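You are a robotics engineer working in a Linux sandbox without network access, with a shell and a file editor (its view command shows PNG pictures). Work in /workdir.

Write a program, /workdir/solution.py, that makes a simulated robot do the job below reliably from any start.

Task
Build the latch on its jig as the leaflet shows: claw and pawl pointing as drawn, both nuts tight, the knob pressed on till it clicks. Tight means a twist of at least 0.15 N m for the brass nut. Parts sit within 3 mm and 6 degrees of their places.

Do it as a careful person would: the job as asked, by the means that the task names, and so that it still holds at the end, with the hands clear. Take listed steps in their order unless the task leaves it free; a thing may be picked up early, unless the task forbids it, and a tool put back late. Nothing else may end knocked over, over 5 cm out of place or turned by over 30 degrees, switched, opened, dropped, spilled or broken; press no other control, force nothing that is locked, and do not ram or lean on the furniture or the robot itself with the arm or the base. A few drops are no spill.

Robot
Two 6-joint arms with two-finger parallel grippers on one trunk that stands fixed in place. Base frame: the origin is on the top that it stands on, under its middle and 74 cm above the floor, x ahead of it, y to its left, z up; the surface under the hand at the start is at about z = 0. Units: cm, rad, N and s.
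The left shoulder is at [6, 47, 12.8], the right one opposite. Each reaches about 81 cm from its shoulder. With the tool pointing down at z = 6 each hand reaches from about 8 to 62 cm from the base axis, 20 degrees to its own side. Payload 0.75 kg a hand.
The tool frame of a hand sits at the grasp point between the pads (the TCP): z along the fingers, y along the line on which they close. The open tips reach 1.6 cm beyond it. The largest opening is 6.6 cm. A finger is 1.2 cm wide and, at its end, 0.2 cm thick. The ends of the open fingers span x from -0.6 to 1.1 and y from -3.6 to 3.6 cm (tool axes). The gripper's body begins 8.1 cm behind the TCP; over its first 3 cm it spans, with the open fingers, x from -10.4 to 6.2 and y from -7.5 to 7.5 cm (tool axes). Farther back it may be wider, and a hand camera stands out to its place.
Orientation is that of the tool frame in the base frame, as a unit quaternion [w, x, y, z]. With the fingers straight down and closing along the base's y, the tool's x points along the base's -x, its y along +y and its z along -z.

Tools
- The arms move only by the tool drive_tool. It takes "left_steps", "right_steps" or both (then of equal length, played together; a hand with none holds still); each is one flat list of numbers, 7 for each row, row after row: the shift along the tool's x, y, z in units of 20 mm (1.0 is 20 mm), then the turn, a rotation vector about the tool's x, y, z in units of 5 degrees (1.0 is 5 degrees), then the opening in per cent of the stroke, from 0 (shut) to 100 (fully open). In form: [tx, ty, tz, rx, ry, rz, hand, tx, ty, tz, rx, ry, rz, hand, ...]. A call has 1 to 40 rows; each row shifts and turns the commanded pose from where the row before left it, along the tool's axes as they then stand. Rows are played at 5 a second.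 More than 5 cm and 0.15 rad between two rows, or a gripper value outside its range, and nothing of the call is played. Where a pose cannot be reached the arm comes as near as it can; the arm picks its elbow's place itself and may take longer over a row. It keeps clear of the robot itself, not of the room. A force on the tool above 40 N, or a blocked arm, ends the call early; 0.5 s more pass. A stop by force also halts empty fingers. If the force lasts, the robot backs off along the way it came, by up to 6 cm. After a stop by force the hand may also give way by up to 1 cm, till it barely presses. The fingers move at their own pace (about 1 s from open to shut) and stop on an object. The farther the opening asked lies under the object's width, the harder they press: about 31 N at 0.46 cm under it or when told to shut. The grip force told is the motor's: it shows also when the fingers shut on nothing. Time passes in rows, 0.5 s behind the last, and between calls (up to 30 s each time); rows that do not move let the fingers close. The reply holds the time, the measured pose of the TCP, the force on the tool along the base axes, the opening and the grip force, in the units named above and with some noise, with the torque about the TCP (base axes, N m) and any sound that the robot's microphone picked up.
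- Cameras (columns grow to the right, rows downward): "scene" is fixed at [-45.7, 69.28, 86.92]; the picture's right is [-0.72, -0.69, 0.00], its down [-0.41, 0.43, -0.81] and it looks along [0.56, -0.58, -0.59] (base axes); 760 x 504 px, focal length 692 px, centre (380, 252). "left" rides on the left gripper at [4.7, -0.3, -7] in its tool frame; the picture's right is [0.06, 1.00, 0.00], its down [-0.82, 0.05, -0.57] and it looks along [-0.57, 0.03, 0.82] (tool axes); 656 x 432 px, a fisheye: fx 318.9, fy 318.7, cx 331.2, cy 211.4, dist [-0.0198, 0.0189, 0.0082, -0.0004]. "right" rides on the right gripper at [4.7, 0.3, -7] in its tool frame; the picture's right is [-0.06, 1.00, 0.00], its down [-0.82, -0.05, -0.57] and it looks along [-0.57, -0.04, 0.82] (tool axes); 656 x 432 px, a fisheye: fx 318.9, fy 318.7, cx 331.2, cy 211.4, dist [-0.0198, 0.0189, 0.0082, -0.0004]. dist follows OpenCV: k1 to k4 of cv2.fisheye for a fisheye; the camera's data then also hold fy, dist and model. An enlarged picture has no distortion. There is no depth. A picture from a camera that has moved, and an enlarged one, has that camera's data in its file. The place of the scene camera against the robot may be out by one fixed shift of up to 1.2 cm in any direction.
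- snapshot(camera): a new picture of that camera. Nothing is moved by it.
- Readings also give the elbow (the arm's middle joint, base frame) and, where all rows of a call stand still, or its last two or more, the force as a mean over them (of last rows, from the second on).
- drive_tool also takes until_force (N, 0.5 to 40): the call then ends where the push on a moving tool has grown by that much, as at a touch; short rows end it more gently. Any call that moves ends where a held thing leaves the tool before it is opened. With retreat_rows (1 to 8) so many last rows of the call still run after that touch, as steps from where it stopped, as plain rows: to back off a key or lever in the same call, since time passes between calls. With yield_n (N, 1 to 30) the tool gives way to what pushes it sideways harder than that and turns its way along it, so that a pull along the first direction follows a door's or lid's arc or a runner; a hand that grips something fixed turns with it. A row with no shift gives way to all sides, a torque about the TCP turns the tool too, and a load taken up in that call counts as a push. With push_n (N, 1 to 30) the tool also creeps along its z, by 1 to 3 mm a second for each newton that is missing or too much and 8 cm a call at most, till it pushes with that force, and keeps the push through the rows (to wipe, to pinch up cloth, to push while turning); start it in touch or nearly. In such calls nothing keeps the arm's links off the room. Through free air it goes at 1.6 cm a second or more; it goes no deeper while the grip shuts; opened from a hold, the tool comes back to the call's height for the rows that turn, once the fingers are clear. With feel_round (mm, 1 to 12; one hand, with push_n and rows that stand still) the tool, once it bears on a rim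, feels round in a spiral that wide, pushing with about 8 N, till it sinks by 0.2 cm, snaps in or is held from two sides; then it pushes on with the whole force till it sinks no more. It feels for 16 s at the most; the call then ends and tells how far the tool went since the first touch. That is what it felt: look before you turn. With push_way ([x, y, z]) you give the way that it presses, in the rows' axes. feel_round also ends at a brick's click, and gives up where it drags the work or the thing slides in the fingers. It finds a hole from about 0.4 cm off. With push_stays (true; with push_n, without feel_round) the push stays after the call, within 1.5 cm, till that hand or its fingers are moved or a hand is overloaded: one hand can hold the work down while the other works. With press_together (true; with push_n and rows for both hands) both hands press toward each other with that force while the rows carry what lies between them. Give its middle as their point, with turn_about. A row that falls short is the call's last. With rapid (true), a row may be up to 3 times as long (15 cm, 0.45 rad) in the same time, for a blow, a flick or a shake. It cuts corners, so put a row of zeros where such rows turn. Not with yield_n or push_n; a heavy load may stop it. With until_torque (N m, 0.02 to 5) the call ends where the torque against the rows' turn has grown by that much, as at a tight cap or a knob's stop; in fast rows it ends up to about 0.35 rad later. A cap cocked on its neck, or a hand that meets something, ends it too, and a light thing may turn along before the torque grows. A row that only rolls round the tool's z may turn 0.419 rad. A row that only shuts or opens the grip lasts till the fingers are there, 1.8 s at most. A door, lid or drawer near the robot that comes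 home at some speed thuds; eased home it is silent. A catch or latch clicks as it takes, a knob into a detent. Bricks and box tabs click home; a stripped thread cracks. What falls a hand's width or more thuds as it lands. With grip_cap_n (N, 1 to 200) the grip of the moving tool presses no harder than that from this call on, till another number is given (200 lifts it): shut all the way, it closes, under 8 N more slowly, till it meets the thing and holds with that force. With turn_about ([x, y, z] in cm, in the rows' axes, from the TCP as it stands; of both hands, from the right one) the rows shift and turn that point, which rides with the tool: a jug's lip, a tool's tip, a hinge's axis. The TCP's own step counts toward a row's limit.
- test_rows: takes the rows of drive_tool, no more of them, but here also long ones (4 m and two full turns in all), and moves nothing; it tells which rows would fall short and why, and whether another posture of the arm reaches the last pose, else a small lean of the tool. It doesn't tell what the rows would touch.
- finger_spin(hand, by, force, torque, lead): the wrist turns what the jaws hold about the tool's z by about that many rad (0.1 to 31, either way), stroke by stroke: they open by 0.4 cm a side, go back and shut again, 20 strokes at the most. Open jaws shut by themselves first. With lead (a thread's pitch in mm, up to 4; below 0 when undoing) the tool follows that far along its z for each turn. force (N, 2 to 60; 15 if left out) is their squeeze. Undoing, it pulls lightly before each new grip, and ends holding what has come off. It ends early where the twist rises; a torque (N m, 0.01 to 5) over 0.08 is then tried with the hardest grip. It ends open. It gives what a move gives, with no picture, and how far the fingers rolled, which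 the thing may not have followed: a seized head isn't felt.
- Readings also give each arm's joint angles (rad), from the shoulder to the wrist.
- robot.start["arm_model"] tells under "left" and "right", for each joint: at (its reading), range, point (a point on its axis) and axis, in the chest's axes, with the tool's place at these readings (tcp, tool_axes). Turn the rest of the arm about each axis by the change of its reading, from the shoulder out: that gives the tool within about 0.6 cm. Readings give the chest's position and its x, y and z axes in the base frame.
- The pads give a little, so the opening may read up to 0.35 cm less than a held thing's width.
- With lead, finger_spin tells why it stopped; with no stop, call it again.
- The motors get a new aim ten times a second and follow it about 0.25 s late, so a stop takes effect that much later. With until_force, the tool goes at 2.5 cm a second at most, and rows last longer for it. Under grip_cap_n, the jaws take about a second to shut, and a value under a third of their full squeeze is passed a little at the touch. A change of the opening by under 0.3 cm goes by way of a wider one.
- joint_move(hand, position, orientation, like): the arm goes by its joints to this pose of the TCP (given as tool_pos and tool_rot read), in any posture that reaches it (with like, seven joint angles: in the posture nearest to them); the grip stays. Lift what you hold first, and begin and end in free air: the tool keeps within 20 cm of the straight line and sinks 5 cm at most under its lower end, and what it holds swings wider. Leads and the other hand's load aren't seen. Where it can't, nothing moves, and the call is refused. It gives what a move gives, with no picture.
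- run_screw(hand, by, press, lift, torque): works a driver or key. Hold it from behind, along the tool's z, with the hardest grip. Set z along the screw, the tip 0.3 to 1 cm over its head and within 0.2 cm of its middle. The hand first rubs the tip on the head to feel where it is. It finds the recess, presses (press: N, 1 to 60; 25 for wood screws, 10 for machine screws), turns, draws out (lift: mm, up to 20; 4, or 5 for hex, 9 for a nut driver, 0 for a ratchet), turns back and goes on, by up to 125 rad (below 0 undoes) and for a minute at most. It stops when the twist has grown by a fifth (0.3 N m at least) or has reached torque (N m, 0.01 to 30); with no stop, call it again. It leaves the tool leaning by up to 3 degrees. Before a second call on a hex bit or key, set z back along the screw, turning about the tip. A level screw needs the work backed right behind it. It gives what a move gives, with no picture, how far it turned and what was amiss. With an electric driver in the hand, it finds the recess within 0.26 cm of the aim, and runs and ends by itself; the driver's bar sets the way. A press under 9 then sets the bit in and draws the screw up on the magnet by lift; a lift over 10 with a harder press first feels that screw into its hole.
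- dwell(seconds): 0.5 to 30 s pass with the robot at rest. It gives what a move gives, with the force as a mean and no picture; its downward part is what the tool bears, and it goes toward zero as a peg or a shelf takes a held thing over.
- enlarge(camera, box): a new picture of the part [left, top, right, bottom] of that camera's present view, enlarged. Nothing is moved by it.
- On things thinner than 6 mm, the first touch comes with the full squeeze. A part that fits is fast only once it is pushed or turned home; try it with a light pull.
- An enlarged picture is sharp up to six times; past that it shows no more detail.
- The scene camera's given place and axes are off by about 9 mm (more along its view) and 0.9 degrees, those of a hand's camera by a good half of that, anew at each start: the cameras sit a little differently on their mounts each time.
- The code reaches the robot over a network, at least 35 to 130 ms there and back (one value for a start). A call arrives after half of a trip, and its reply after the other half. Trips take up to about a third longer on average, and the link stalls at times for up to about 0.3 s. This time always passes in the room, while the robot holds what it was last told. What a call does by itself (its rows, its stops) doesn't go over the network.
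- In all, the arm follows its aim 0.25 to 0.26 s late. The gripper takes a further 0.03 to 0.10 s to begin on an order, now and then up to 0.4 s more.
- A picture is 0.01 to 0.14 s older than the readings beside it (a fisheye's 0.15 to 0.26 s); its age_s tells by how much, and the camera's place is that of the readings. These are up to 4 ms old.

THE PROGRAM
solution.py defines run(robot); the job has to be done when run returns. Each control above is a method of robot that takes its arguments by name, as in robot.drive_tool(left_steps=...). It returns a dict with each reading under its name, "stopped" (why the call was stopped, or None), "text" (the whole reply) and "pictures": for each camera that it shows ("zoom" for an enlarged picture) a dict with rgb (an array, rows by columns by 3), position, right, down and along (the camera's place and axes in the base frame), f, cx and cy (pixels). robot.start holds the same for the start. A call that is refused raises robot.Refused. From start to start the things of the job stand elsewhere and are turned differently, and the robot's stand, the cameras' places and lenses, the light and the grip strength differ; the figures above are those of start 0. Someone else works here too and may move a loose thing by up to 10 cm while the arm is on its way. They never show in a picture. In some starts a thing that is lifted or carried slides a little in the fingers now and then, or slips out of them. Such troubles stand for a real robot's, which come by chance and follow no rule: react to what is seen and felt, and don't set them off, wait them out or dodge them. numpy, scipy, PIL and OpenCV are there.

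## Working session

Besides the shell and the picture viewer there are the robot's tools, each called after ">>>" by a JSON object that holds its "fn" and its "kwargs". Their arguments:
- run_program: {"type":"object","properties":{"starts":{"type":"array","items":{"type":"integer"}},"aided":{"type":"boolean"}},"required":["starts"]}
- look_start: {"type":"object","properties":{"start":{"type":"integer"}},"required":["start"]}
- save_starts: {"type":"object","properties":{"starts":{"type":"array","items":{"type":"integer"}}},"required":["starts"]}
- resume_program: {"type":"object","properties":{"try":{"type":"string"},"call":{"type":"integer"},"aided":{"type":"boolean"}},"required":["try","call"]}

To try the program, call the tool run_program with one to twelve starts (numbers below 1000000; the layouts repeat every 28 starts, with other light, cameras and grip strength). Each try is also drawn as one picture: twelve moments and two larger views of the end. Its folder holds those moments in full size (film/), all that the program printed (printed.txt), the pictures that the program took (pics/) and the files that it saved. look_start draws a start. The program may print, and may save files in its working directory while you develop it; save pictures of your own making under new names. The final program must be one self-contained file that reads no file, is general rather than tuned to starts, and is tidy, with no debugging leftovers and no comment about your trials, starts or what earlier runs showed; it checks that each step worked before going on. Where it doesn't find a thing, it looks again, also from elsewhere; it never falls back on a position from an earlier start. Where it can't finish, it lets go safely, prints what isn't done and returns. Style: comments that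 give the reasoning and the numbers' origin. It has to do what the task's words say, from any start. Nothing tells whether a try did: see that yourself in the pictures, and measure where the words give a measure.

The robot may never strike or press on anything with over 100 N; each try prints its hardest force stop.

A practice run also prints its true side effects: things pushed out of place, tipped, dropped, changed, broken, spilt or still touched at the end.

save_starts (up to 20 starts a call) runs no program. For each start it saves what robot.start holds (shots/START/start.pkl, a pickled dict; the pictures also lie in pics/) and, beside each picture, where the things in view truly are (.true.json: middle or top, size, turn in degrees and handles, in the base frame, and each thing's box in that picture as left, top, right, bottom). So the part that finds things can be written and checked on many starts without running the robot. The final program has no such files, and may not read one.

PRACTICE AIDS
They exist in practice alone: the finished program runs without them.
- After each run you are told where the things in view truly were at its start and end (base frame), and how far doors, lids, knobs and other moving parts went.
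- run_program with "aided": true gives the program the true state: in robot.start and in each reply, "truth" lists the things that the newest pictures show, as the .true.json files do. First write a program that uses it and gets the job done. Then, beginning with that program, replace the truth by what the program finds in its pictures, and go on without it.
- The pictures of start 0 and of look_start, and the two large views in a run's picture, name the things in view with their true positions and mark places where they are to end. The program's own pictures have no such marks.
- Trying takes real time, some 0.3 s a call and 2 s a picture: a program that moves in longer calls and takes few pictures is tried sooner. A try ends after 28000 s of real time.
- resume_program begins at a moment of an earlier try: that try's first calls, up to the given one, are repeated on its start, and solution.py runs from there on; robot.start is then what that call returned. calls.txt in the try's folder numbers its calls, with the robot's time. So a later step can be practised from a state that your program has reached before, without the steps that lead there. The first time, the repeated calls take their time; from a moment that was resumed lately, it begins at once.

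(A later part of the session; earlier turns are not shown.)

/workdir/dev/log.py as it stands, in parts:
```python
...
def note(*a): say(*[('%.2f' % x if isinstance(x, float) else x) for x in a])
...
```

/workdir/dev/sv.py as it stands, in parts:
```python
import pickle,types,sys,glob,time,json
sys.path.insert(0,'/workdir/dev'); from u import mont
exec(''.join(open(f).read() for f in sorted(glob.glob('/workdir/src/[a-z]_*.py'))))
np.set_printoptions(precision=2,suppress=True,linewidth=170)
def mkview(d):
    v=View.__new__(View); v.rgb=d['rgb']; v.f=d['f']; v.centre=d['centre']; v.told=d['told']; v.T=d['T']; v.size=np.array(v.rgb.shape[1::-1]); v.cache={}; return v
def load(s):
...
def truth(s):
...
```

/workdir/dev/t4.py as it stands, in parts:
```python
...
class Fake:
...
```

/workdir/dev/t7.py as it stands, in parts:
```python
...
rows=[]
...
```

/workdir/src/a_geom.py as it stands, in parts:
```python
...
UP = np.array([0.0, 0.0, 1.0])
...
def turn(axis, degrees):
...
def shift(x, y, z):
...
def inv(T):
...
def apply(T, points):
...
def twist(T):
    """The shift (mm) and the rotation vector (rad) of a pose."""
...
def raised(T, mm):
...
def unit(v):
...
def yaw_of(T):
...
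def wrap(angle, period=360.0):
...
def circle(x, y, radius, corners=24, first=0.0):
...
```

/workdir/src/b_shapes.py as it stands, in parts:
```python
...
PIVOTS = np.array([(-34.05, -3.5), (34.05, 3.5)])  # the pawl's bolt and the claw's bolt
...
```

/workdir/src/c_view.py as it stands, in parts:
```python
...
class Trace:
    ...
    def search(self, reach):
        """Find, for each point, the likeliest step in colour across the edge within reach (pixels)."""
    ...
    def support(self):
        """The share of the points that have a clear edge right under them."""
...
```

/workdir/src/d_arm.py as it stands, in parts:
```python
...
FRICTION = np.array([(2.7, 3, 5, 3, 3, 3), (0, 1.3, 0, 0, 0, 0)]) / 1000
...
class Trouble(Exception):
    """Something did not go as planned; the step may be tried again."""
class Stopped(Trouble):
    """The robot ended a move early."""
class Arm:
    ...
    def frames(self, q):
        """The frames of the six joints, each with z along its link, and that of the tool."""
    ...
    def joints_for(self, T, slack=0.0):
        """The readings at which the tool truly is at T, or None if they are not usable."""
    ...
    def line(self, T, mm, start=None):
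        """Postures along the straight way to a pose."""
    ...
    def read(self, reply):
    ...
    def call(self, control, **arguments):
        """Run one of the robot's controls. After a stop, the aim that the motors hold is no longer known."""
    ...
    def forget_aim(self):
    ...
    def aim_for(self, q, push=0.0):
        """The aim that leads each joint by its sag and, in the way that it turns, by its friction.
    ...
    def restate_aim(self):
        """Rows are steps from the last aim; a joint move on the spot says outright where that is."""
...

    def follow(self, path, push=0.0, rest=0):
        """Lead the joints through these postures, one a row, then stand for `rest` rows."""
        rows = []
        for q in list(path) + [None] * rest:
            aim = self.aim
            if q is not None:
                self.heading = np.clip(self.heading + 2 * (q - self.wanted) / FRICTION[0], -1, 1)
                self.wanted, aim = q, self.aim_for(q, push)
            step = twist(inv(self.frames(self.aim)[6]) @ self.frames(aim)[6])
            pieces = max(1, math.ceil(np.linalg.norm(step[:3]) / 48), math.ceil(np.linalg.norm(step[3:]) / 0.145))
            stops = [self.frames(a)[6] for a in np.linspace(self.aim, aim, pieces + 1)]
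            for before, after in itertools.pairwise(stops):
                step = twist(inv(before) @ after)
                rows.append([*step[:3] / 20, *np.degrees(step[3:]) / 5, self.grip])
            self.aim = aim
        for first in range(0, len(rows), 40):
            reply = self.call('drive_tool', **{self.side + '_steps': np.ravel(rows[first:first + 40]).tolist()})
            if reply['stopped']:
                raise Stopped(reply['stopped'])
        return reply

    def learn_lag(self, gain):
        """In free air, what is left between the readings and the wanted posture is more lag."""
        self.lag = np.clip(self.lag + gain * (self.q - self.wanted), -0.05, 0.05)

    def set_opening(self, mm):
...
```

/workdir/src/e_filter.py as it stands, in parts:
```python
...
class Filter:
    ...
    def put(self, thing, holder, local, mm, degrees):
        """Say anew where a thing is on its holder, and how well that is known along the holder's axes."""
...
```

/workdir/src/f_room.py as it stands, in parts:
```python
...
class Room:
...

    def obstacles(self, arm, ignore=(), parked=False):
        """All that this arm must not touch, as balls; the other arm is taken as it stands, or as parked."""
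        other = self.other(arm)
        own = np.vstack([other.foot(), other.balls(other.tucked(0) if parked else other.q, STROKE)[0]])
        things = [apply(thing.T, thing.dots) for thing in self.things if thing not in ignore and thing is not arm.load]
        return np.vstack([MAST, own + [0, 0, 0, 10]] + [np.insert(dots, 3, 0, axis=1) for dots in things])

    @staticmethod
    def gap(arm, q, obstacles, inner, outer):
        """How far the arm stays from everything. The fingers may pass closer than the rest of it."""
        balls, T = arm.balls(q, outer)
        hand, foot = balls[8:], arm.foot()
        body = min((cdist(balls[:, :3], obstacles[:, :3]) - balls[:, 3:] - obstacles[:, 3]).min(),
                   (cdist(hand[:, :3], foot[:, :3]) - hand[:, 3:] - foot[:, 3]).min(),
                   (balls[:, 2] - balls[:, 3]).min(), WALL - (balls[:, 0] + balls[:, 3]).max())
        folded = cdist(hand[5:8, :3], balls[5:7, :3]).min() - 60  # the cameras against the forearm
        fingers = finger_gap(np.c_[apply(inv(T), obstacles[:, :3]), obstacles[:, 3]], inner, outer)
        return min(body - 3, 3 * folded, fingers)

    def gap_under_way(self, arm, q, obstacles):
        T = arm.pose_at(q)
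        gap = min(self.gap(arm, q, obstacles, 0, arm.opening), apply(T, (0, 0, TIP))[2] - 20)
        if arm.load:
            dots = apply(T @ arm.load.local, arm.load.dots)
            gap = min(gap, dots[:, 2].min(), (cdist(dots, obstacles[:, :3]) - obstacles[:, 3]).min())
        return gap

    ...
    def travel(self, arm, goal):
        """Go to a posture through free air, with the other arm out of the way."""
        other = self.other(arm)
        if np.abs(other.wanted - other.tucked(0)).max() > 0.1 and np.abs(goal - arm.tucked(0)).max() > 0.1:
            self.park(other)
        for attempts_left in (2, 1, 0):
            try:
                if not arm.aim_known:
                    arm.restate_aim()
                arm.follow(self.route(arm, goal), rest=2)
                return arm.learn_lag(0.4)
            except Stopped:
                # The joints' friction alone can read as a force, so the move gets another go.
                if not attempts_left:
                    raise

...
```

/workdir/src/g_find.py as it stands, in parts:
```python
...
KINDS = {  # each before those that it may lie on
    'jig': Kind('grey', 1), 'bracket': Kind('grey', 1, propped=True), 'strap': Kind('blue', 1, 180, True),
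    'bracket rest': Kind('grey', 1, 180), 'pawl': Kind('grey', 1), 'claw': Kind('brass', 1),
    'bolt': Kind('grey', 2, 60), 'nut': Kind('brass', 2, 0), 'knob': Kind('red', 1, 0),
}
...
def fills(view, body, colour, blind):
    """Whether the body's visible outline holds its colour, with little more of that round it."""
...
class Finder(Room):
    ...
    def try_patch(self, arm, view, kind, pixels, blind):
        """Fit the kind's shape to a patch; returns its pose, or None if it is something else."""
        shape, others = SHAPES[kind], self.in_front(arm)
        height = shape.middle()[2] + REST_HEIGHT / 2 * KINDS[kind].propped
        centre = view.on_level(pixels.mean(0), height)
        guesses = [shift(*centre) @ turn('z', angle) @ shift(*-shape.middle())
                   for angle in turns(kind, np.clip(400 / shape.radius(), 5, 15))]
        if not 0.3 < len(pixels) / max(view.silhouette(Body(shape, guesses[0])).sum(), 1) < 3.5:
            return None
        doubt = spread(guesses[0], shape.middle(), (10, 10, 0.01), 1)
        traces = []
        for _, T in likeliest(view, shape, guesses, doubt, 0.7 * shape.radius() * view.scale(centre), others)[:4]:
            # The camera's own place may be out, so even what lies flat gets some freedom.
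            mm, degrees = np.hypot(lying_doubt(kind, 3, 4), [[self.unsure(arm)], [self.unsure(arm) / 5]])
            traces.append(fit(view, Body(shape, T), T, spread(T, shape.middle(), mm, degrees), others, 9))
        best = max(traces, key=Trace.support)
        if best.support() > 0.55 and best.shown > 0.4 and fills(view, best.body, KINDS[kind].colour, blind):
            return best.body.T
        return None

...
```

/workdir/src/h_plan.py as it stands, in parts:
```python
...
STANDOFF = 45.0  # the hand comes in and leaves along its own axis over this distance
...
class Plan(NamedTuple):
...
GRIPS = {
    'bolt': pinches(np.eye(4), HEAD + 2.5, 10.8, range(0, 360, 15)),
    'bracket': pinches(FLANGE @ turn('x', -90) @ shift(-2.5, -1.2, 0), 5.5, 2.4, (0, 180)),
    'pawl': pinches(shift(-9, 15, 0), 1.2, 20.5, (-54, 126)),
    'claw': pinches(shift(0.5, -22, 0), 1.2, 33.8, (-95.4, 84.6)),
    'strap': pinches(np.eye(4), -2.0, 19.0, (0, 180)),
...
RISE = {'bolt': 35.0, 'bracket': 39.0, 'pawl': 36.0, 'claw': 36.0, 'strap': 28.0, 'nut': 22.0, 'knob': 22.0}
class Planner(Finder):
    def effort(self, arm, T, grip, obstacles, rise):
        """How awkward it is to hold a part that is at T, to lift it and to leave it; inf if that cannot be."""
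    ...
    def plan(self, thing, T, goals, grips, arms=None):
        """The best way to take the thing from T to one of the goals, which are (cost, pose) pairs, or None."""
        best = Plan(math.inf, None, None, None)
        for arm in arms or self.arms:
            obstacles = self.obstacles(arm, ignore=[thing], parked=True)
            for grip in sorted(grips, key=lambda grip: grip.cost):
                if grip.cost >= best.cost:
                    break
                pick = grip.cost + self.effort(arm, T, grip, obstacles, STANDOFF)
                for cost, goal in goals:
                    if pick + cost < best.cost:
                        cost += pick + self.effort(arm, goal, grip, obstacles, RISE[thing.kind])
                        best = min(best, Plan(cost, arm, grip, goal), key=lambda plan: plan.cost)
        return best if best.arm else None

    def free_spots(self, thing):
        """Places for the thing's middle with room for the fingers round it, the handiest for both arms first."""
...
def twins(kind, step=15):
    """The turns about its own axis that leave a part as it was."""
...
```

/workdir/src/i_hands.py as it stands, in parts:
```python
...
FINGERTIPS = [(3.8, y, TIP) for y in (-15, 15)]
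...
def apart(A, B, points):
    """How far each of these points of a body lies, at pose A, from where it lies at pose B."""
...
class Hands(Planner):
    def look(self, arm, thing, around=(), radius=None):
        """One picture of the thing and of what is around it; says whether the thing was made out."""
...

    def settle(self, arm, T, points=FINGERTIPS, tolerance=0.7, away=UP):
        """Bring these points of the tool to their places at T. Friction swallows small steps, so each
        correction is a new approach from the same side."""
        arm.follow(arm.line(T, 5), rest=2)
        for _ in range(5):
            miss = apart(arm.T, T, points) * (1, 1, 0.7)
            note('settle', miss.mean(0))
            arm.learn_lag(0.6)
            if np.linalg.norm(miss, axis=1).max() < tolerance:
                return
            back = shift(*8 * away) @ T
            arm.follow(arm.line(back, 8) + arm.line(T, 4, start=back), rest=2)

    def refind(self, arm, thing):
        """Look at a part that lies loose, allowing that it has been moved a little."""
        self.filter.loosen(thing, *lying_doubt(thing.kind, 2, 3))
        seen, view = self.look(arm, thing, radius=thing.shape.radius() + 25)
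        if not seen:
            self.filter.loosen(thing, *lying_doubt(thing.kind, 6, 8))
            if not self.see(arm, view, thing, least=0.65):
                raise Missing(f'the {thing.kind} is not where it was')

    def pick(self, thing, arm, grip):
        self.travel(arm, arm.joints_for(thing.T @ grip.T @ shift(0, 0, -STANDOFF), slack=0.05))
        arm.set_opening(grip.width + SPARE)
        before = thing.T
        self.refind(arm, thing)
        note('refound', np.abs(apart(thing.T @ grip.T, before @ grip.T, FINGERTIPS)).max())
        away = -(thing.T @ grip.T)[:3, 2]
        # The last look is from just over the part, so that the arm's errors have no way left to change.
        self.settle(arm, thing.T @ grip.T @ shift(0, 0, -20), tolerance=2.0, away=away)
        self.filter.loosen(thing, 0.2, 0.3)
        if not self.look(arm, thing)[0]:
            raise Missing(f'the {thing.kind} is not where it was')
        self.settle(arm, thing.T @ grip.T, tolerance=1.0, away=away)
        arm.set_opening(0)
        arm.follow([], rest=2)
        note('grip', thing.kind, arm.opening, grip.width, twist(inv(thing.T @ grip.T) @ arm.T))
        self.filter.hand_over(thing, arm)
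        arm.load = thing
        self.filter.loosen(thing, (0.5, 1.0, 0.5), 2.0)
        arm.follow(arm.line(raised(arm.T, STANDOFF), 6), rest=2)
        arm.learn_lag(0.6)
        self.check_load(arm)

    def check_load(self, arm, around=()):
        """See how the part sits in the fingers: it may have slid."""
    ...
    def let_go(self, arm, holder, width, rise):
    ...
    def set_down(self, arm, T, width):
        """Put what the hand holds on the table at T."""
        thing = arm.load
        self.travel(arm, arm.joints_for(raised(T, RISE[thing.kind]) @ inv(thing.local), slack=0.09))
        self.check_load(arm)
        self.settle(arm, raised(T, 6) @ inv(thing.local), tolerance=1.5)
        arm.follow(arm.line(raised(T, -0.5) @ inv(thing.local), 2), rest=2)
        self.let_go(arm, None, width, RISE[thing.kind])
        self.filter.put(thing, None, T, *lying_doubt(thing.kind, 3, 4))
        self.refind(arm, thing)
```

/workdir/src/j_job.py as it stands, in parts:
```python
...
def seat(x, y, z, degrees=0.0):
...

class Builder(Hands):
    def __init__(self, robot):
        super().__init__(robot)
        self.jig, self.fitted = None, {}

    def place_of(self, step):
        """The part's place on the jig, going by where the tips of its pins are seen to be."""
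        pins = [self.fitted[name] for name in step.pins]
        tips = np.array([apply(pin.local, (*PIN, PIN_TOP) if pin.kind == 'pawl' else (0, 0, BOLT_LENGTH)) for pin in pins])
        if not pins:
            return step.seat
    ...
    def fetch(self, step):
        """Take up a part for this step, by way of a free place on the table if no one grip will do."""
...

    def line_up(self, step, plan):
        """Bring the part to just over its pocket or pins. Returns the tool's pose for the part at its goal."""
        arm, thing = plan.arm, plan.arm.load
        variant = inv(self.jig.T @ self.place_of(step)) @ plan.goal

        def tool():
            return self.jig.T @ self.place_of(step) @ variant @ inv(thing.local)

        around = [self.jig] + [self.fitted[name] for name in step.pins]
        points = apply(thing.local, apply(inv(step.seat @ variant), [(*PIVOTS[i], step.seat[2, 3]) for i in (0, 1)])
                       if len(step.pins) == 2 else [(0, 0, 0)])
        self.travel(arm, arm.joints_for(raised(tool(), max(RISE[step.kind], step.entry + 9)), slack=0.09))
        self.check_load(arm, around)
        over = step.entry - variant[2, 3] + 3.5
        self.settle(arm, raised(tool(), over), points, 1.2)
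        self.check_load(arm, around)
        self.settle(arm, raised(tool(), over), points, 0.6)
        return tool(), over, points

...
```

View /workdir/view/a.png

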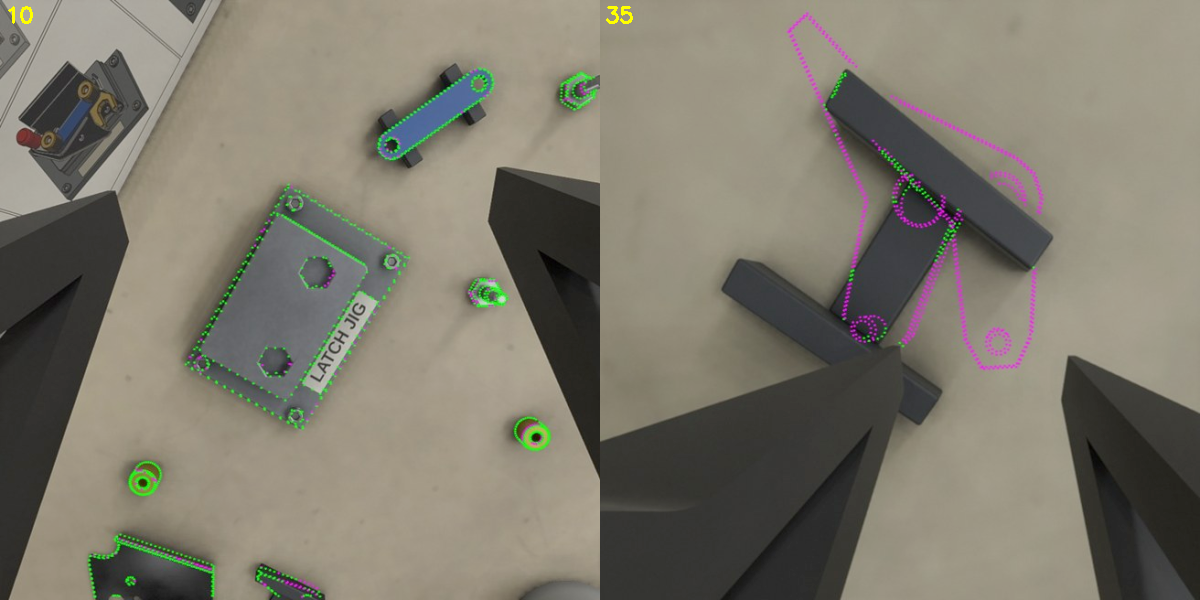

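```bash
cd /workdir; cat >> dev/t7.py <<'E'
print('----')
X=[];Y=[];G=[];M=[]
for side,q,T,g,n,text in O:
    a=A[side]; F=a.frames(q); 
    f={}
    for nm,p in [('tcp',(0,0,0)),('-50',(0,0,-50)),('-100',(0,0,-100)),('-150',(0,0,-150)),('wr',(0,0,-200))]:
        P=apply(F[6],p); f[nm+' axis']=np.hypot(*(P[:2]-a.shoulder[:2])); f[nm+' sh']=np.linalg.norm(P-a.shoulder); f[nm+' mast']=np.hypot(*P[:2])
    f['fold']=-q[2]
    X.append(f); Y.append('fall' in text); G.append(g); M.append(np.hypot(*(T[:2,3]-a.shoulder[:2]))<275 and np.hypot(*T[:2,3])>220)
Y=np.array(Y); G=np.array(G); M=np.array(M)
for k in X[0]:
    v=np.array([f[k] for f in X])
    for m,nm in ((M&(G>0),'foot'),(~M&(G>0),'mast')):
        if ('mast' in k)!=(nm=='mast'): continue
        thr=v[m&Y].max(); print(nm,k,'bad max %.2f'%thr,'good lost',(v[m&~Y]<thr).sum(),'of',(m&~Y).sum(), 'bad',(m&Y).sum(),'good min %.2f'%v[m&~Y].min())
for o,y,g,m,f in zip(O,Y,G,M,X):
    if y and g>0 and not m: print(g,o[1],o[2][:3,3],{k:round(v) for k,v in f.items() if 'mast' in k}, o[5][:60], o[4])
E
python3 dev/t7.py | sed -n '/----/,$p'
```

```text
----
foot tcp axis bad max 237.24 good lost 401 of 555 bad 83 good min 113.17
foot tcp sh bad max 252.44 good lost 420 of 555 bad 83 good min 114.15
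mast tcp mast bad max 169.98 good lost 100 of 266 bad 1 good min 91.88
foot -50 axis bad max 216.02 good lost 309 of 555 bad 83 good min 119.91
foot -50 sh bad max 219.99 good lost 310 of 555 bad 83 good min 122.39
mast -50 mast bad max 158.36 good lost 70 of 266 bad 1 good min 103.52
foot -100 axis bad max 195.08 good lost 190 of 555 bad 83 good min 102.00
foot -100 sh bad max 195.11 good lost 160 of 555 bad 83 good min 119.87
mast -100 mast bad max 149.04 good lost 46 of 266 bad 1 good min 108.39
foot -150 axis bad max 212.46 good lost 273 of 555 bad 83 good min 85.30
foot -150 sh bad max 221.06 good lost 218 of 555 bad 83 good min 124.23
mast -150 mast bad max 142.46 good lost 37 of 266 bad 1 good min 107.79
foot wr axis bad max 235.46 good lost 349 of 555 bad 83 good min 70.93
foot wr sh bad max 257.21 good lost 270 of 555 bad 83 good min 136.86
mast wr mast bad max 139.02 good lost 29 of 266 bad 1 good min 90.40
foot fold bad max -2.46 good lost 270 of 555 bad 83 good min -2.88
12.426453961972243 [ 1.98  0.29  1.72 -0.09  1.57 -0.19] [ -55.69 -160.56   90.65] {'tcp mast': 170, '-50 mast': 158, '-100 mast': 149, '-150 mast': 142, 'wr mast': 139} right hand would fall short: row 9, 10 (row 9: the arm would 10
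```

```bash
cd /workdir; cat > dev/t8.py <<'E'
exec(open('/workdir/dev/t4.py').read().split("if __name__")[0])
O=sum([pickle.load(open(f,'rb')) for f in glob.glob('runs/015_*/tests.pkl')],[])
r=Planner(Fake(6)); A={a.side:a for a in r.arms}
HP=[('t',x,y,z) for x in (-40,0,40) for y in (0,) for z in range(-200,21,10)]
BP=[('b',dx,z) for dx in (0,-20,-40) for z in range(0,201,10)]+[('u',0,z) for z in range(0,200,20)]
D=[];Y=[]
for side,q,T,g,n,text in O:
    a=A[side]; F=a.frames(q)
    h=apply(F[6],[p[1:] for p in HP]); b=np.array([np.r_[a.shoulder[:2]+F[0][:2,0]*p[1],p[2]] if p[0]=='b' else apply(F[1],(0,0,p[2])) for p in BP])
    if np.hypot(*T[:2,3])<220: continue
    D.append(cdist(h,b)); Y.append('fall' in text)
D=np.array(D);Y=np.array(Y); R=D[~Y].min(0); left=Y.copy()
print(Y.sum())
for it in range(6):
    c=(D[left]<R).sum(0); i,j=np.unravel_index(c.argmax(),c.shape); print(HP[i],BP[j],R[i,j].round(),c.max()); left&=~(D[:,i,j]<R[i,j])
print(left.sum())
E
python3 dev/t8.py
```

```text
113
('t', 0, 0, -30) ('b', 0, 40) 146.0 37
('t', -40, 0, -170) ('b', 0, 120) 138.0 7
('t', 0, 0, -70) ('b', 0, 0) 177.0 4
('t', 0, 0, -10) ('b', -40, 10) 184.0 3
('t', -40, 0, -170) ('u', 0, 80) 141.0 1
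('t', 0, 0, 0) ('b', 0, 20) 140.0 1
60
```

```bash
cd /workdir; cat > dev/t8.py <<'E'
exec(open('/workdir/dev/t4.py').read().split("if __name__")[0])
import re
O=sum([pickle.load(open(f,'rb')) for f in glob.glob('runs/015_*/tests.pkl')],[])
r=Planner(Fake(6)); A={a.side:a for a in r.arms}
HP=[('t',x,y,z) for x in (-80,-40,0,40) for y in (-60,-30,0,30,60) for z in range(-200,21,20)]
BP=[('b',dx,dy,z) for dx in (40,20,0,-20,-40) for dy in (-30,0,30) for z in range(0,201,20)]+[('w',dx,dy,z) for dx in (40,0,-40) for dy in (-40,0,40) for z in range(0,201,20)]+[('u',0,0,z) for z in range(0,200,20)]
D=[];Y=[];I=[]
for side,q,T,g,n,text in O:
    a=A[side]; F=a.frames(q)
    h=apply(F[6],[p[1:] for p in HP]); b=np.array([apply(F[0],(p[1],p[2],p[3]-128)) if p[0]=='b' else a.shoulder+(p[1],p[2],p[3]-128) if p[0]=='w' else apply(F[1],p[1:]) for p in BP])
    if np.hypot(*(T[:2,3]-a.shoulder[:2]))>260: continue
    D.append(cdist(h,b).astype(np.float32)); Y.append('fall' in text); I.append((side,q,T,g,n,text))
D=np.array(D);Y=np.array(Y); R=D[~Y].min(0); left=Y.copy()
print(Y.sum())
for it in range(6):
    c=(D[left]<R).sum(0); i,j=np.unravel_index(c.argmax(),c.shape); print(HP[i],BP[j],R[i,j].round(),c.max()); left&=~(D[:,i,j]<R[i,j])
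print(left.sum())
import matplotlib; matplotlib.use('Agg'); import matplotlib.pyplot as P
fig,ax=P.subplots(1,2,figsize=(13,6))
for (side,q,T,g,n,text),y in zip(I,Y):
    a=A[side]; F=a.frames(q); 
    def rz(p): return np.hypot(*(p[:2]-a.shoulder[:2])),p[2]
    w,t=rz(F[4][:3,3]),rz(T[:3,3]); m=re.search(r'short by ([\d.]+)',text)
    ax[0].plot([w[0],t[0]],[w[1],t[1]],'r' if y else 'g',lw=.6 if y else .25)
    ax[1].plot(w[0],t[0],'r.' if y else 'g.')
ax[0].set_aspect(1); P.savefig('view/a.png',dpi=80)
E
python3 dev/t8.py
```

```text
113
('t', 0, 30, -40) ('b', 20, 0, 40) 126.0 47
('t', 0, -30, -40) ('b', 0, 0, 40) 143.0 28
('t', 0, -30, -200) ('b', 40, 30, 100) 150.0 8
('t', 40, 60, -20) ('b', 40, -30, 60) 70.0 6
('t', -40, 30, -60) ('b', 40, 30, 120) 73.0 4
('t', 0, -30, 20) ('b', 40, 0, 20) 90.0 4
16Traceback (most recent call last):
  File "/workdir/dev/t8.py", line 18, in <module>
    import matplotlib; matplotlib.use('Agg'); import matplotlib.pyplot as P
    ^^^^^^^^^^^^^^^^^
ModuleNotFoundError: No module named 'matplotlib'
```

```bash
cd /workdir; cat > dev/t8.py <<'E'
exec(open('/workdir/dev/t4.py').read().split("if __name__")[0])
import re
O=sum([pickle.load(open(f,'rb')) for f in glob.glob('runs/015_*/tests.pkl')],[])
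r=Planner(Fake(6)); A={a.side:a for a in r.arms}
Fs=[];Y=[];G=[];Q=[]
for side,q,T,g,n,text in O:
    a=A[side]; F=a.frames(q)
    if np.hypot(*(T[:2,3]-a.shoulder[:2]))>275: continue
    Fs.append(shift(*-a.shoulder[:2],0)@F[6]); Y.append('fall' in text); G.append(g); Q.append(q)
Fs=np.array(Fs);Y=np.array(Y);G=np.array(G);Q=np.array(Q)
def dist(x,h,z,hz): return np.min([np.linalg.norm((Fs@(x,s*h,z,1))[:,:3]-(0,0,hz),axis=1) for s in (-1,0,1)],0)
left=Y.copy()
for it in range(3):
    res=[]
    for x,h,z,hz in itertools.product((-30,-15,0,15),(0,15,30,45,60),range(-200,21,10),range(-20,161,10)):
        d=dist(x,h,z,hz); R=d[~Y].min(); res.append(((d[left]<R).sum(),R,x,h,z,hz))
    res.sort(reverse=True); print(left.sum(),res[:3]); d=dist(*res[0][2:]); left&=d>=res[0][1]
    print(np.sort(d[Y&(G>0)])[-14:])
print(left.sum(), G[left], Q[left])
E
python3 dev/t8.py
```

```text
113 [(np.int64(68), np.float64(140.5867772516728), 0, 30, -30, 30), (np.int64(66), np.float64(141.0962216178167), 0, 30, -20, 20), (np.int64(65), np.float64(144.24615999843377), 0, 30, -30, 20)]
[151.78 153.87 155.2  155.74 155.88 156.18 158.07 168.3  168.91 173.47 199.25 200.53 208.27 219.9 ]
45 [(np.int64(13), np.float64(209.79782386822998), 0, 30, -130, -10), (np.int64(12), np.float64(218.08362102623997), 0, 30, -130, -20), (np.int64(12), np.float64(203.82234729419883), 0, 30, -120, -10)]
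[256.   257.85 259.98 260.68 260.9  262.41 263.   263.96 264.37 265.9  266.91 269.5  275.74 276.32]
32 [(np.int64(4), np.float64(141.41546381337054), 0, 0, -20, 40), (np.int64(4), np.float64(140.99805822131498), 0, 0, -10, 30), (np.int64(4), np.float64(135.14802772433822), 0, 0, -10, 40)]
[169.66 171.15 172.88 172.96 173.76 176.96 178.18 179.07 189.6  194.65 211.25 211.51 219.78 229.56]
28 [34.81 23.8   1.78 26.17 39.89 24.84  6.96 31.76 31.46 20.31 14.49 26.18 42.23 48.76 22.62 19.49 24.56 -2.19 30.3  24.59 44.41  7.33 30.29 15.42 -0.7  18.46 25.86 15.11] [[ 1.68 -0.47  2.66  0.01  0.94 -0.82]
 [-0.73 -0.54  2.73  0.15  0.86 -0.97]
 [ 1.   -0.68  2.59  0.07  1.26 -1.91]
 [ 0.02 -0.31  2.71 -0.26  0.51 -2.44]
 [-0.49 -0.35  2.61  0.14  1.   -2.39]
 [ 0.06 -0.38  2.76 -0.54  0.45 -2.13]
 [-0.41 -0.63  2.6   0.06  1.18  1.42]
 [ 1.05 -0.4   2.73 -0.52  0.45 -2.21]
 [ 0.92 -0.43  2.5  -0.15  1.41 -0.39]
 [ 1.2  -0.42  2.71 -0.44  0.86 -1.39]
 [ 1.8  -0.6   2.59  0.1   1.21 -2.13]
 [ 0.14 -0.2   2.59 -0.41  1.06 -0.68]
 [ 2.09 -0.2   2.5  -0.25  1.29 -0.4 ]
 [-0.26 -0.15  2.46 -0.26  1.34 -0.36]
 [-1.01 -0.43  2.52  0.29  1.34  0.71]
 [ 1.22 -0.37  2.69 -0.    0.83  1.2 ]
 [ 0.87 -0.52  2.52 -0.14  1.38 -0.48]
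 [ 0.48 -0.71  2.63  0.12  1.21 -1.47]
 [ 0.24 -0.45  2.54 -0.17  1.32  2.65]
 [ 0.69 -0.59  2.66  0.04  1.04 -0.87]
 [ 0.84 -0.18  2.48  0.23  1.36  0.34]
 [-0.9  -0.65  2.58  0.14  1.36 -2.45]
 [ 1.43 -0.48  2.6  -0.12  1.13  2.4 ]
 [ 1.4  -0.51  2.67  0.02  0.96  2.42]
 [-0.48 -0.77  2.65 -0.21  1.23 -1.71]
 [ 1.68 -0.37  2.77 -0.5   0.45 -2.16]
 [-0.68 -0.39  2.69  0.34  0.83  1.46]
 [-1.3  -0.37  2.65  0.51  1.14  0.87]]
```

```bash
cd /workdir; python3 - <<'E'
s=open('src/g_find.py').read()
s=s.replace("""        if best.support() > 0.55 and best.shown > 0.4 and fills(view, best.body, KINDS[kind].colour, blind):
""","""        # The less of it there is to see, the better that has to fit.
        convincing = best.shown > 0.45 and best.support() > 0.55 + 0.45 * (1 - best.shown)
        if convincing and fills(view, best.body, KINDS[kind].colour, blind):
""")
open('src/g_find.py','w').write(s)

s=open('src/d_arm.py').read()
old=s[s.index("    def follow(self"):s.index("    def learn_lag")]
new='''    def rows(self, start, end):
        """The rows from one aim to another, each within the drive's limits of 5 cm and 0.15 rad."""
        step = twist(inv(self.frames(start)[6]) @ self.frames(end)[6])
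        pieces = max(1, math.ceil(np.linalg.norm(step[:3]) / 48), math.ceil(np.linalg.norm(step[3:]) / 0.145))
        stops = [self.frames(aim)[6] for aim in np.linspace(start, end, pieces + 1)]
        steps = [twist(inv(before) @ after) for before, after in itertools.pairwise(stops)]
        return [[*step[:3] / 20, *np.degrees(step[3:]) / 5, self.grip] for step in steps]

    def permitted(self, T):
        """Whether the robot's own guard, which keeps wide of its foot and its mast, lets the tool go there."""
        to_foot = (self.shoulder - T[:3, 3]) * (1, 1, 0)
        if np.linalg.norm(to_foot) > 280 and np.linalg.norm(T[:2, 3]) > 200:
            return True
        q = self.joints_for(shift(*4 * unit(to_foot)) @ T, slack=0.09)
        if q is None:
            return False
        step = twist(inv(self.frames(self.aim)[6]) @ self.frames(q)[6])
        row = [*step[:3] / 20, *np.degrees(step[3:]) / 5, self.grip]
        return 'no clear posture' not in self.robot.test_rows(**{self.side + '_steps': np.ravel(row).tolist()})['text']

    def follow(self, path, push=0.0, rest=0):
        """Lead the joints through these postures, one a row, then stand for `rest` rows."""
        if not self.aim_known:
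            self.restate_aim()
        rows = []
        for q in path:
            self.heading = np.clip(self.heading + 2 * (q - self.wanted) / FRICTION[0], -1, 1)
            self.wanted, before, self.aim = q, self.aim, self.aim_for(q, push)
            rows += self.rows(before, self.aim)
        rows += self.rows(self.aim, self.aim) * rest
        for first in range(0, len(rows), 40):
            reply = self.call('drive_tool', **{self.side + '_steps': np.ravel(rows[first:first + 40]).tolist()})
            if reply['stopped']:
                raise Stopped(reply['stopped'])
            if 'out of reach' in reply['text']:
                self.forget_aim()
                raise Trouble(f'the {self.side} arm fell short')
        return reply

'''
s=s.replace(old,new)
open('src/d_arm.py','w').write(s)
s=open('src/f_room.py').read()
s=s.replace("""                if not arm.aim_known:
                    arm.restate_aim()
""","")
open('src/f_room.py','w').write(s)

s=open('src/h_plan.py').read()
old=s[s.index("                for cost, goal in goals:"):s.index("        return best if best.arm")]
new='''                for cost, goal in goals:
                    if pick + cost < best.cost:
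                        cost += pick + self.effort(arm, goal, grip, obstacles, RISE[thing.kind])
                        tools = [P @ grip.T @ shift(0, 0, -back) for P in (T, goal) for back in (0, STANDOFF)]
                        if cost < best.cost and all(arm.permitted(tool) for tool in tools):
                            best = Plan(cost, arm, grip, goal)
'''
s=s.replace(old,new)
open('src/h_plan.py','w').write(s)

s=open('src/i_hands.py').read()
old=s[s.index("    def settle("):s.index("    def refind")]
new='''    @staticmethod
    def creep(arm, T, distances, away=UP):
        """Near a pose by way of these distances from it, correcting the aim at each.

        Friction swallows a small step back, but joints that keep turning one way follow any correction.
        """
        for mm in distances:
            arm.follow(arm.line(shift(*mm * away) @ T, 4), rest=1)
            note('creep', mm, apart(arm.T, shift(*mm * away) @ T, FINGERTIPS).mean(0))
            arm.learn_lag(0.5)

'''
s=s.replace(old,new)
s=s.replace("""        self.settle(arm, thing.T @ grip.T @ shift(0, 0, -20), tolerance=2.0, away=away)
""","""        self.creep(arm, thing.T @ grip.T, (28, 20), away)
""")
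s=s.replace("""        self.settle(arm, thing.T @ grip.T, tolerance=1.0, away=away)
        arm.set_opening(0)
        arm.follow([], rest=2)
""","""        self.creep(arm, thing.T @ grip.T, (13, 8, 4), away)
        arm.follow(arm.line(thing.T @ grip.T, 2), rest=1)
        arm.set_opening(0)
""")
s=s.replace("""        arm.learn_lag(0.6)
        self.check_load(arm)
""","""        self.check_load(arm)
""")
s=s.replace("""        self.settle(arm, raised(T, 6) @ inv(thing.local), tolerance=1.5)
""","""        self.creep(arm, T @ inv(thing.local), (14, 8, 4))
""")
open('src/i_hands.py','w').write(s)

s=open('src/j_job.py').read()
old=s[s.index("    def line_up("):]
new='''    def line_up(self, step, plan, offset=(0, 0)):
        """Bring the part to just over its pocket or pins.

        Returns the tool's pose for the part at its goal, and how far over that the part meets them.
        """
        arm, thing = plan.arm, plan.arm.load
        variant = inv(self.jig.T @ self.place_of(step)) @ plan.goal
        entry = step.entry - variant[2, 3]
        around = [self.jig] + [self.fitted[name] for name in step.pins]

        def tool():
            return shift(*offset, 0) @ self.jig.T @ self.place_of(step) @ variant @ inv(thing.local)

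        for _ in range(4):
            self.travel(arm, arm.joints_for(raised(tool(), entry + 12), slack=0.09))
            self.check_load(arm, around)
            self.creep(arm, raised(tool(), entry), (9, 7))
            self.check_load(arm, around)
            for mm in (5, 3.5, 2.5, 1.5):
                self.creep(arm, raised(tool(), entry), [mm])
                miss = apart(arm.T @ thing.local, tool() @ thing.local, HOLES[step.kind])[:, :2]
                note('miss', np.linalg.norm(miss, axis=1))
                if mm < 3 and np.linalg.norm(miss, axis=1).max() < CATCH[step.kind]:
                    return tool(), entry
        return tool(), entry

    def insert(self, step, plan):
        arm, thing = plan.arm, plan.arm.load
        for offset in [(0, 0), (0, 0), *circle(0, 0, 1.0, 4, 45)]:
            tool, entry = self.line_up(step, plan, offset)
            for height in np.r_[np.linspace(entry - 5.5, 0, math.ceil((entry - 5.5) / 6) + 1)]:
                arm.follow(arm.line(raised(tool, height), 2.5), rest=1)
                behind = apart(arm.T, raised(tool, height), FINGERTIPS)[:, 2].mean()
                note('down', height, apart(arm.T, raised(tool, height), FINGERTIPS).mean(0), arm.force)
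                if behind > 3:
                    break
                arm.learn_lag(0.3)
            arm.follow(arm.line(raised(tool, height + max(behind, 0)), 4), rest=1)
            self.check_load(arm, [self.jig])
            heights = apply(thing.local, HOLES[step.kind]) @ (inv(self.jig.T) @ arm.T)[2, :3] + (inv(self.jig.T) @ arm.T)[2, 3] - step.seat[2, 3]
            note('heights', heights)
            if heights.max() < step.entry - 3.5:
                return
            arm.follow(arm.line(raised(tool, entry + 12), 5))
        raise Trouble(f'the {step.name} does not go in')

    def fit(self, step):
        plan = self.fetch(step)
        arm, thing = plan.arm, plan.arm.load
        self.insert(step, plan)
        note('before release', twist(inv(self.jig.T @ step.seat) @ thing.T) * [1, 1, 1, 57.3, 57.3, 57.3])
        self.let_go(arm, self.jig, plan.grip.width, RISE[step.kind])
        angle = min(twins(step.kind), key=lambda a: abs(wrap(yaw_of(thing.local) - yaw_of(step.seat) - a)))
        self.filter.put(thing, self.jig, self.place_of(step) @ turn('z', angle), (1, 1, 1.5), (2, 2, 3))
        self.fitted[step.name] = thing
        seen, _ = self.look(arm, thing, [self.jig], 80)
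        note('FITTED', step.name, seen, twist(inv(step.seat @ turn('z', angle)) @ thing.local) * [1, 1, 1, 57.3, 57.3, 57.3])
'''
s=s.replace(old,new)
s=s.replace("""

class Builder""","""# The middles of each part's holes (of a bolt's head), and how far off they may be as they go down.
HOLES = {kind: [(0, 0, 0)] for kind in GRIPS} | {
    'bracket': np.insert(PIVOTS, 2, 0, axis=1), 'strap': [(-34.2, 0, 0), (34.2, 0, 0)]}
CATCH = {'bolt': 0.5, 'bracket': 1.2, 'pawl': 1.0, 'claw': 1.0, 'strap': 0.7, 'nut': 0.5, 'knob': 0.5}


class Builder""")
open('src/j_job.py','w').write(s)
E
./mk.sh dev/log.py dev/exp6.py
```

```text
1756 solution.py
```

>>> {"fn": "run_program", "kwargs": {"starts": [6,12,3,17,10,26], "aided": true}}

```text
start 6: the simulator could not run this start; take another

start 12: the program ran to its end; ended at 560 s after 333 calls; force stops 0; side effects: none; picture: runs/016_start12/film.png
truly, at the start (base frame, cm): latch bracket middle [30.4, 14.6, 1.1], turned -170.0 degrees; pivot bolt middle [24.2, -35.0, 1.8], turned -175.0 degrees; pivot bolt middle [21.9, -20.5, 1.8], turned 95.0 degrees; forked claw middle [12.3, -30.0, 0.4], turned 16.0 degrees; latch pawl middle [25.2, -53.5, 1.0], turned 161.0 degrees; cover strap middle [31.9, -28.5, 1.4], turned -115.0 degrees; brass nut middle [36.3, 4.7, 0.8], turned 56.0 degrees; brass nut middle [12.8, -13.4, 0.8], turned -171.0 degrees; release knob middle [18.5, -26.5, 1.3], turned -65.0 degrees; strap rest middle [31.9, -28.5, 0.6], turned -115.0 degrees; leaflet middle [57.4, -16.5, 13.3], turned -91.0 degrees
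truly, at the end (base frame, cm): latch bracket middle [33.4, -12.0, 4.1], turned -89.0 degrees; pivot bolt middle [32.6, -8.9, 4.0], turned 149.0 degrees; pivot bolt middle [33.3, -15.7, 4.0], turned -90.0 degrees; forked claw middle [31.6, -15.6, 3.7], turned -90.0 degrees; latch pawl middle [33.9, -9.9, 4.3], turned -90.0 degrees; cover strap middle [32.9, -12.4, 4.3], turned 96.0 degrees; brass nut middle [36.3, 4.7, 0.8], turned 56.0 degrees; brass nut middle [12.8, -13.4, 0.8], turned -171.0 degrees; release knob middle [18.5, -26.5, 1.3], turned -65.0 degrees; strap rest middle [31.9, -28.6, 0.6], turned -115.0 degrees; leaflet middle [57.4, -16.5, 13.3], turned -91.0 degrees; bracket rest middle [21.8, 9.9, 0.6], turned -89.0 degrees

start 3: the program ran to its end; ended at 623 s after 530 calls; force stops 0; side effects: none; picture: runs/016_start3/film.png
truly, at the start (base frame, cm): latch bracket middle [15.6, 1.7, 1.4], turned -52.0 degrees; pivot bolt middle [20.7, -26.0, 1.8], turned -74.0 degrees; pivot bolt middle [42.1, -22.7, 1.8], turned -16.0 degrees; forked claw middle [16.6, -36.9, 0.4], turned -96.0 degrees; latch pawl middle [27.7, -34.6, 1.0], turned 99.0 degrees; cover strap middle [38.9, -31.7, 1.4], turned -73.0 degrees; brass nut middle [31.9, 9.6, 0.8], turned 32.0 degrees; brass nut middle [47.9, -36.0, 0.8], turned -68.0 degrees; release knob middle [26.9, -26.7, 1.3], turned -166.0 degrees; bracket rest middle [23.7, 5.9, 0.6], turned -78.0 degrees; strap rest middle [38.9, -31.7, 0.6], turned -73.0 degrees; leaflet middle [57.1, -9.4, 13.3], turned -88.0 degrees
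truly, at the end (base frame, cm): latch bracket middle [33.5, -11.9, 4.1], turned -90.0 degrees; pivot bolt middle [32.6, -8.9, 4.0], turned 90.0 degrees; pivot bolt middle [33.3, -15.7, 4.0], turned 31.0 degrees; forked claw middle [31.6, -15.6, 3.7], turned -90.0 degrees; latch pawl middle [33.9, -9.9, 4.3], turned -90.0 degrees; cover strap middle [32.9, -12.4, 4.3], turned -84.0 degrees; brass nut middle [31.9, 9.6, 0.8], turned 32.0 degrees; brass nut middle [47.9, -36.0, 0.8], turned -68.0 degrees; release knob middle [26.9, -26.7, 1.3], turned -166.0 degrees; bracket rest middle [23.7, 5.9, 0.6], turned -78.0 degrees; strap rest middle [38.8, -31.8, 0.6], turned -73.0 degrees; leaflet middle [57.1, -9.4, 13.3], turned -88.0 degrees

start 17: the simulator could not run this start; take another

start 10: the program ran to its end; ended at 742 s after 479 calls; force stops 0; side effects: none; picture: runs/016_start10/film.png
truly, at the start (base frame, cm): latch bracket middle [26.9, 12.3, 2.0], turned 149.0 degrees; pivot bolt middle [11.4, -0.9, 1.8], turned -14.0 degrees; pivot bolt middle [41.4, -0.7, 1.8], turned -99.0 degrees; forked claw middle [20.2, -2.2, 0.4], turned 99.0 degrees; latch pawl middle [32.4, -22.2, 1.0], turned 22.0 degrees; cover strap middle [39.5, -36.6, 1.4], turned -72.0 degrees; brass nut middle [23.9, -17.7, 0.8], turned -100.0 degrees; brass nut middle [18.7, -12.3, 0.8], turned -25.0 degrees; release knob middle [26.3, -31.5, 1.3], turned 131.0 degrees; bracket rest middle [23.4, 17.7, 0.6], turned -99.0 degrees; strap rest middle [39.5, -36.6, 0.6], turned -72.0 degrees; leaflet middle [54.9, -15.3, 13.3], turned -87.0 degrees
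truly, at the end (base frame, cm): latch bracket middle [33.3, -7.0, 4.1], turned -89.0 degrees; pivot bolt middle [32.6, -3.9, 4.0], turned -30.0 degrees; pivot bolt middle [33.3, -10.7, 4.0], turned -30.0 degrees; forked claw middle [27.4, 3.8, 0.4], turned 107.0 degrees; latch pawl middle [33.9, -4.9, 4.3], turned -89.0 degrees; cover strap middle [39.5, -36.6, 1.4], turned -72.0 degrees; brass nut middle [23.9, -17.7, 0.8], turned -100.0 degrees; brass nut middle [18.7, -12.3, 0.8], turned -25.0 degrees; release knob middle [26.3, -31.5, 1.3], turned 131.0 degrees; bracket rest middle [23.5, 17.8, 0.6], turned -97.0 degrees; leaflet middle [54.9, -15.3, 13.3], turned -87.0 degrees; strap rest middle [39.5, -36.6, 0.6], turned -72.0 degrees
Missing('the claw is not where it was')

start 26: the simulator could not run this start; take another
```

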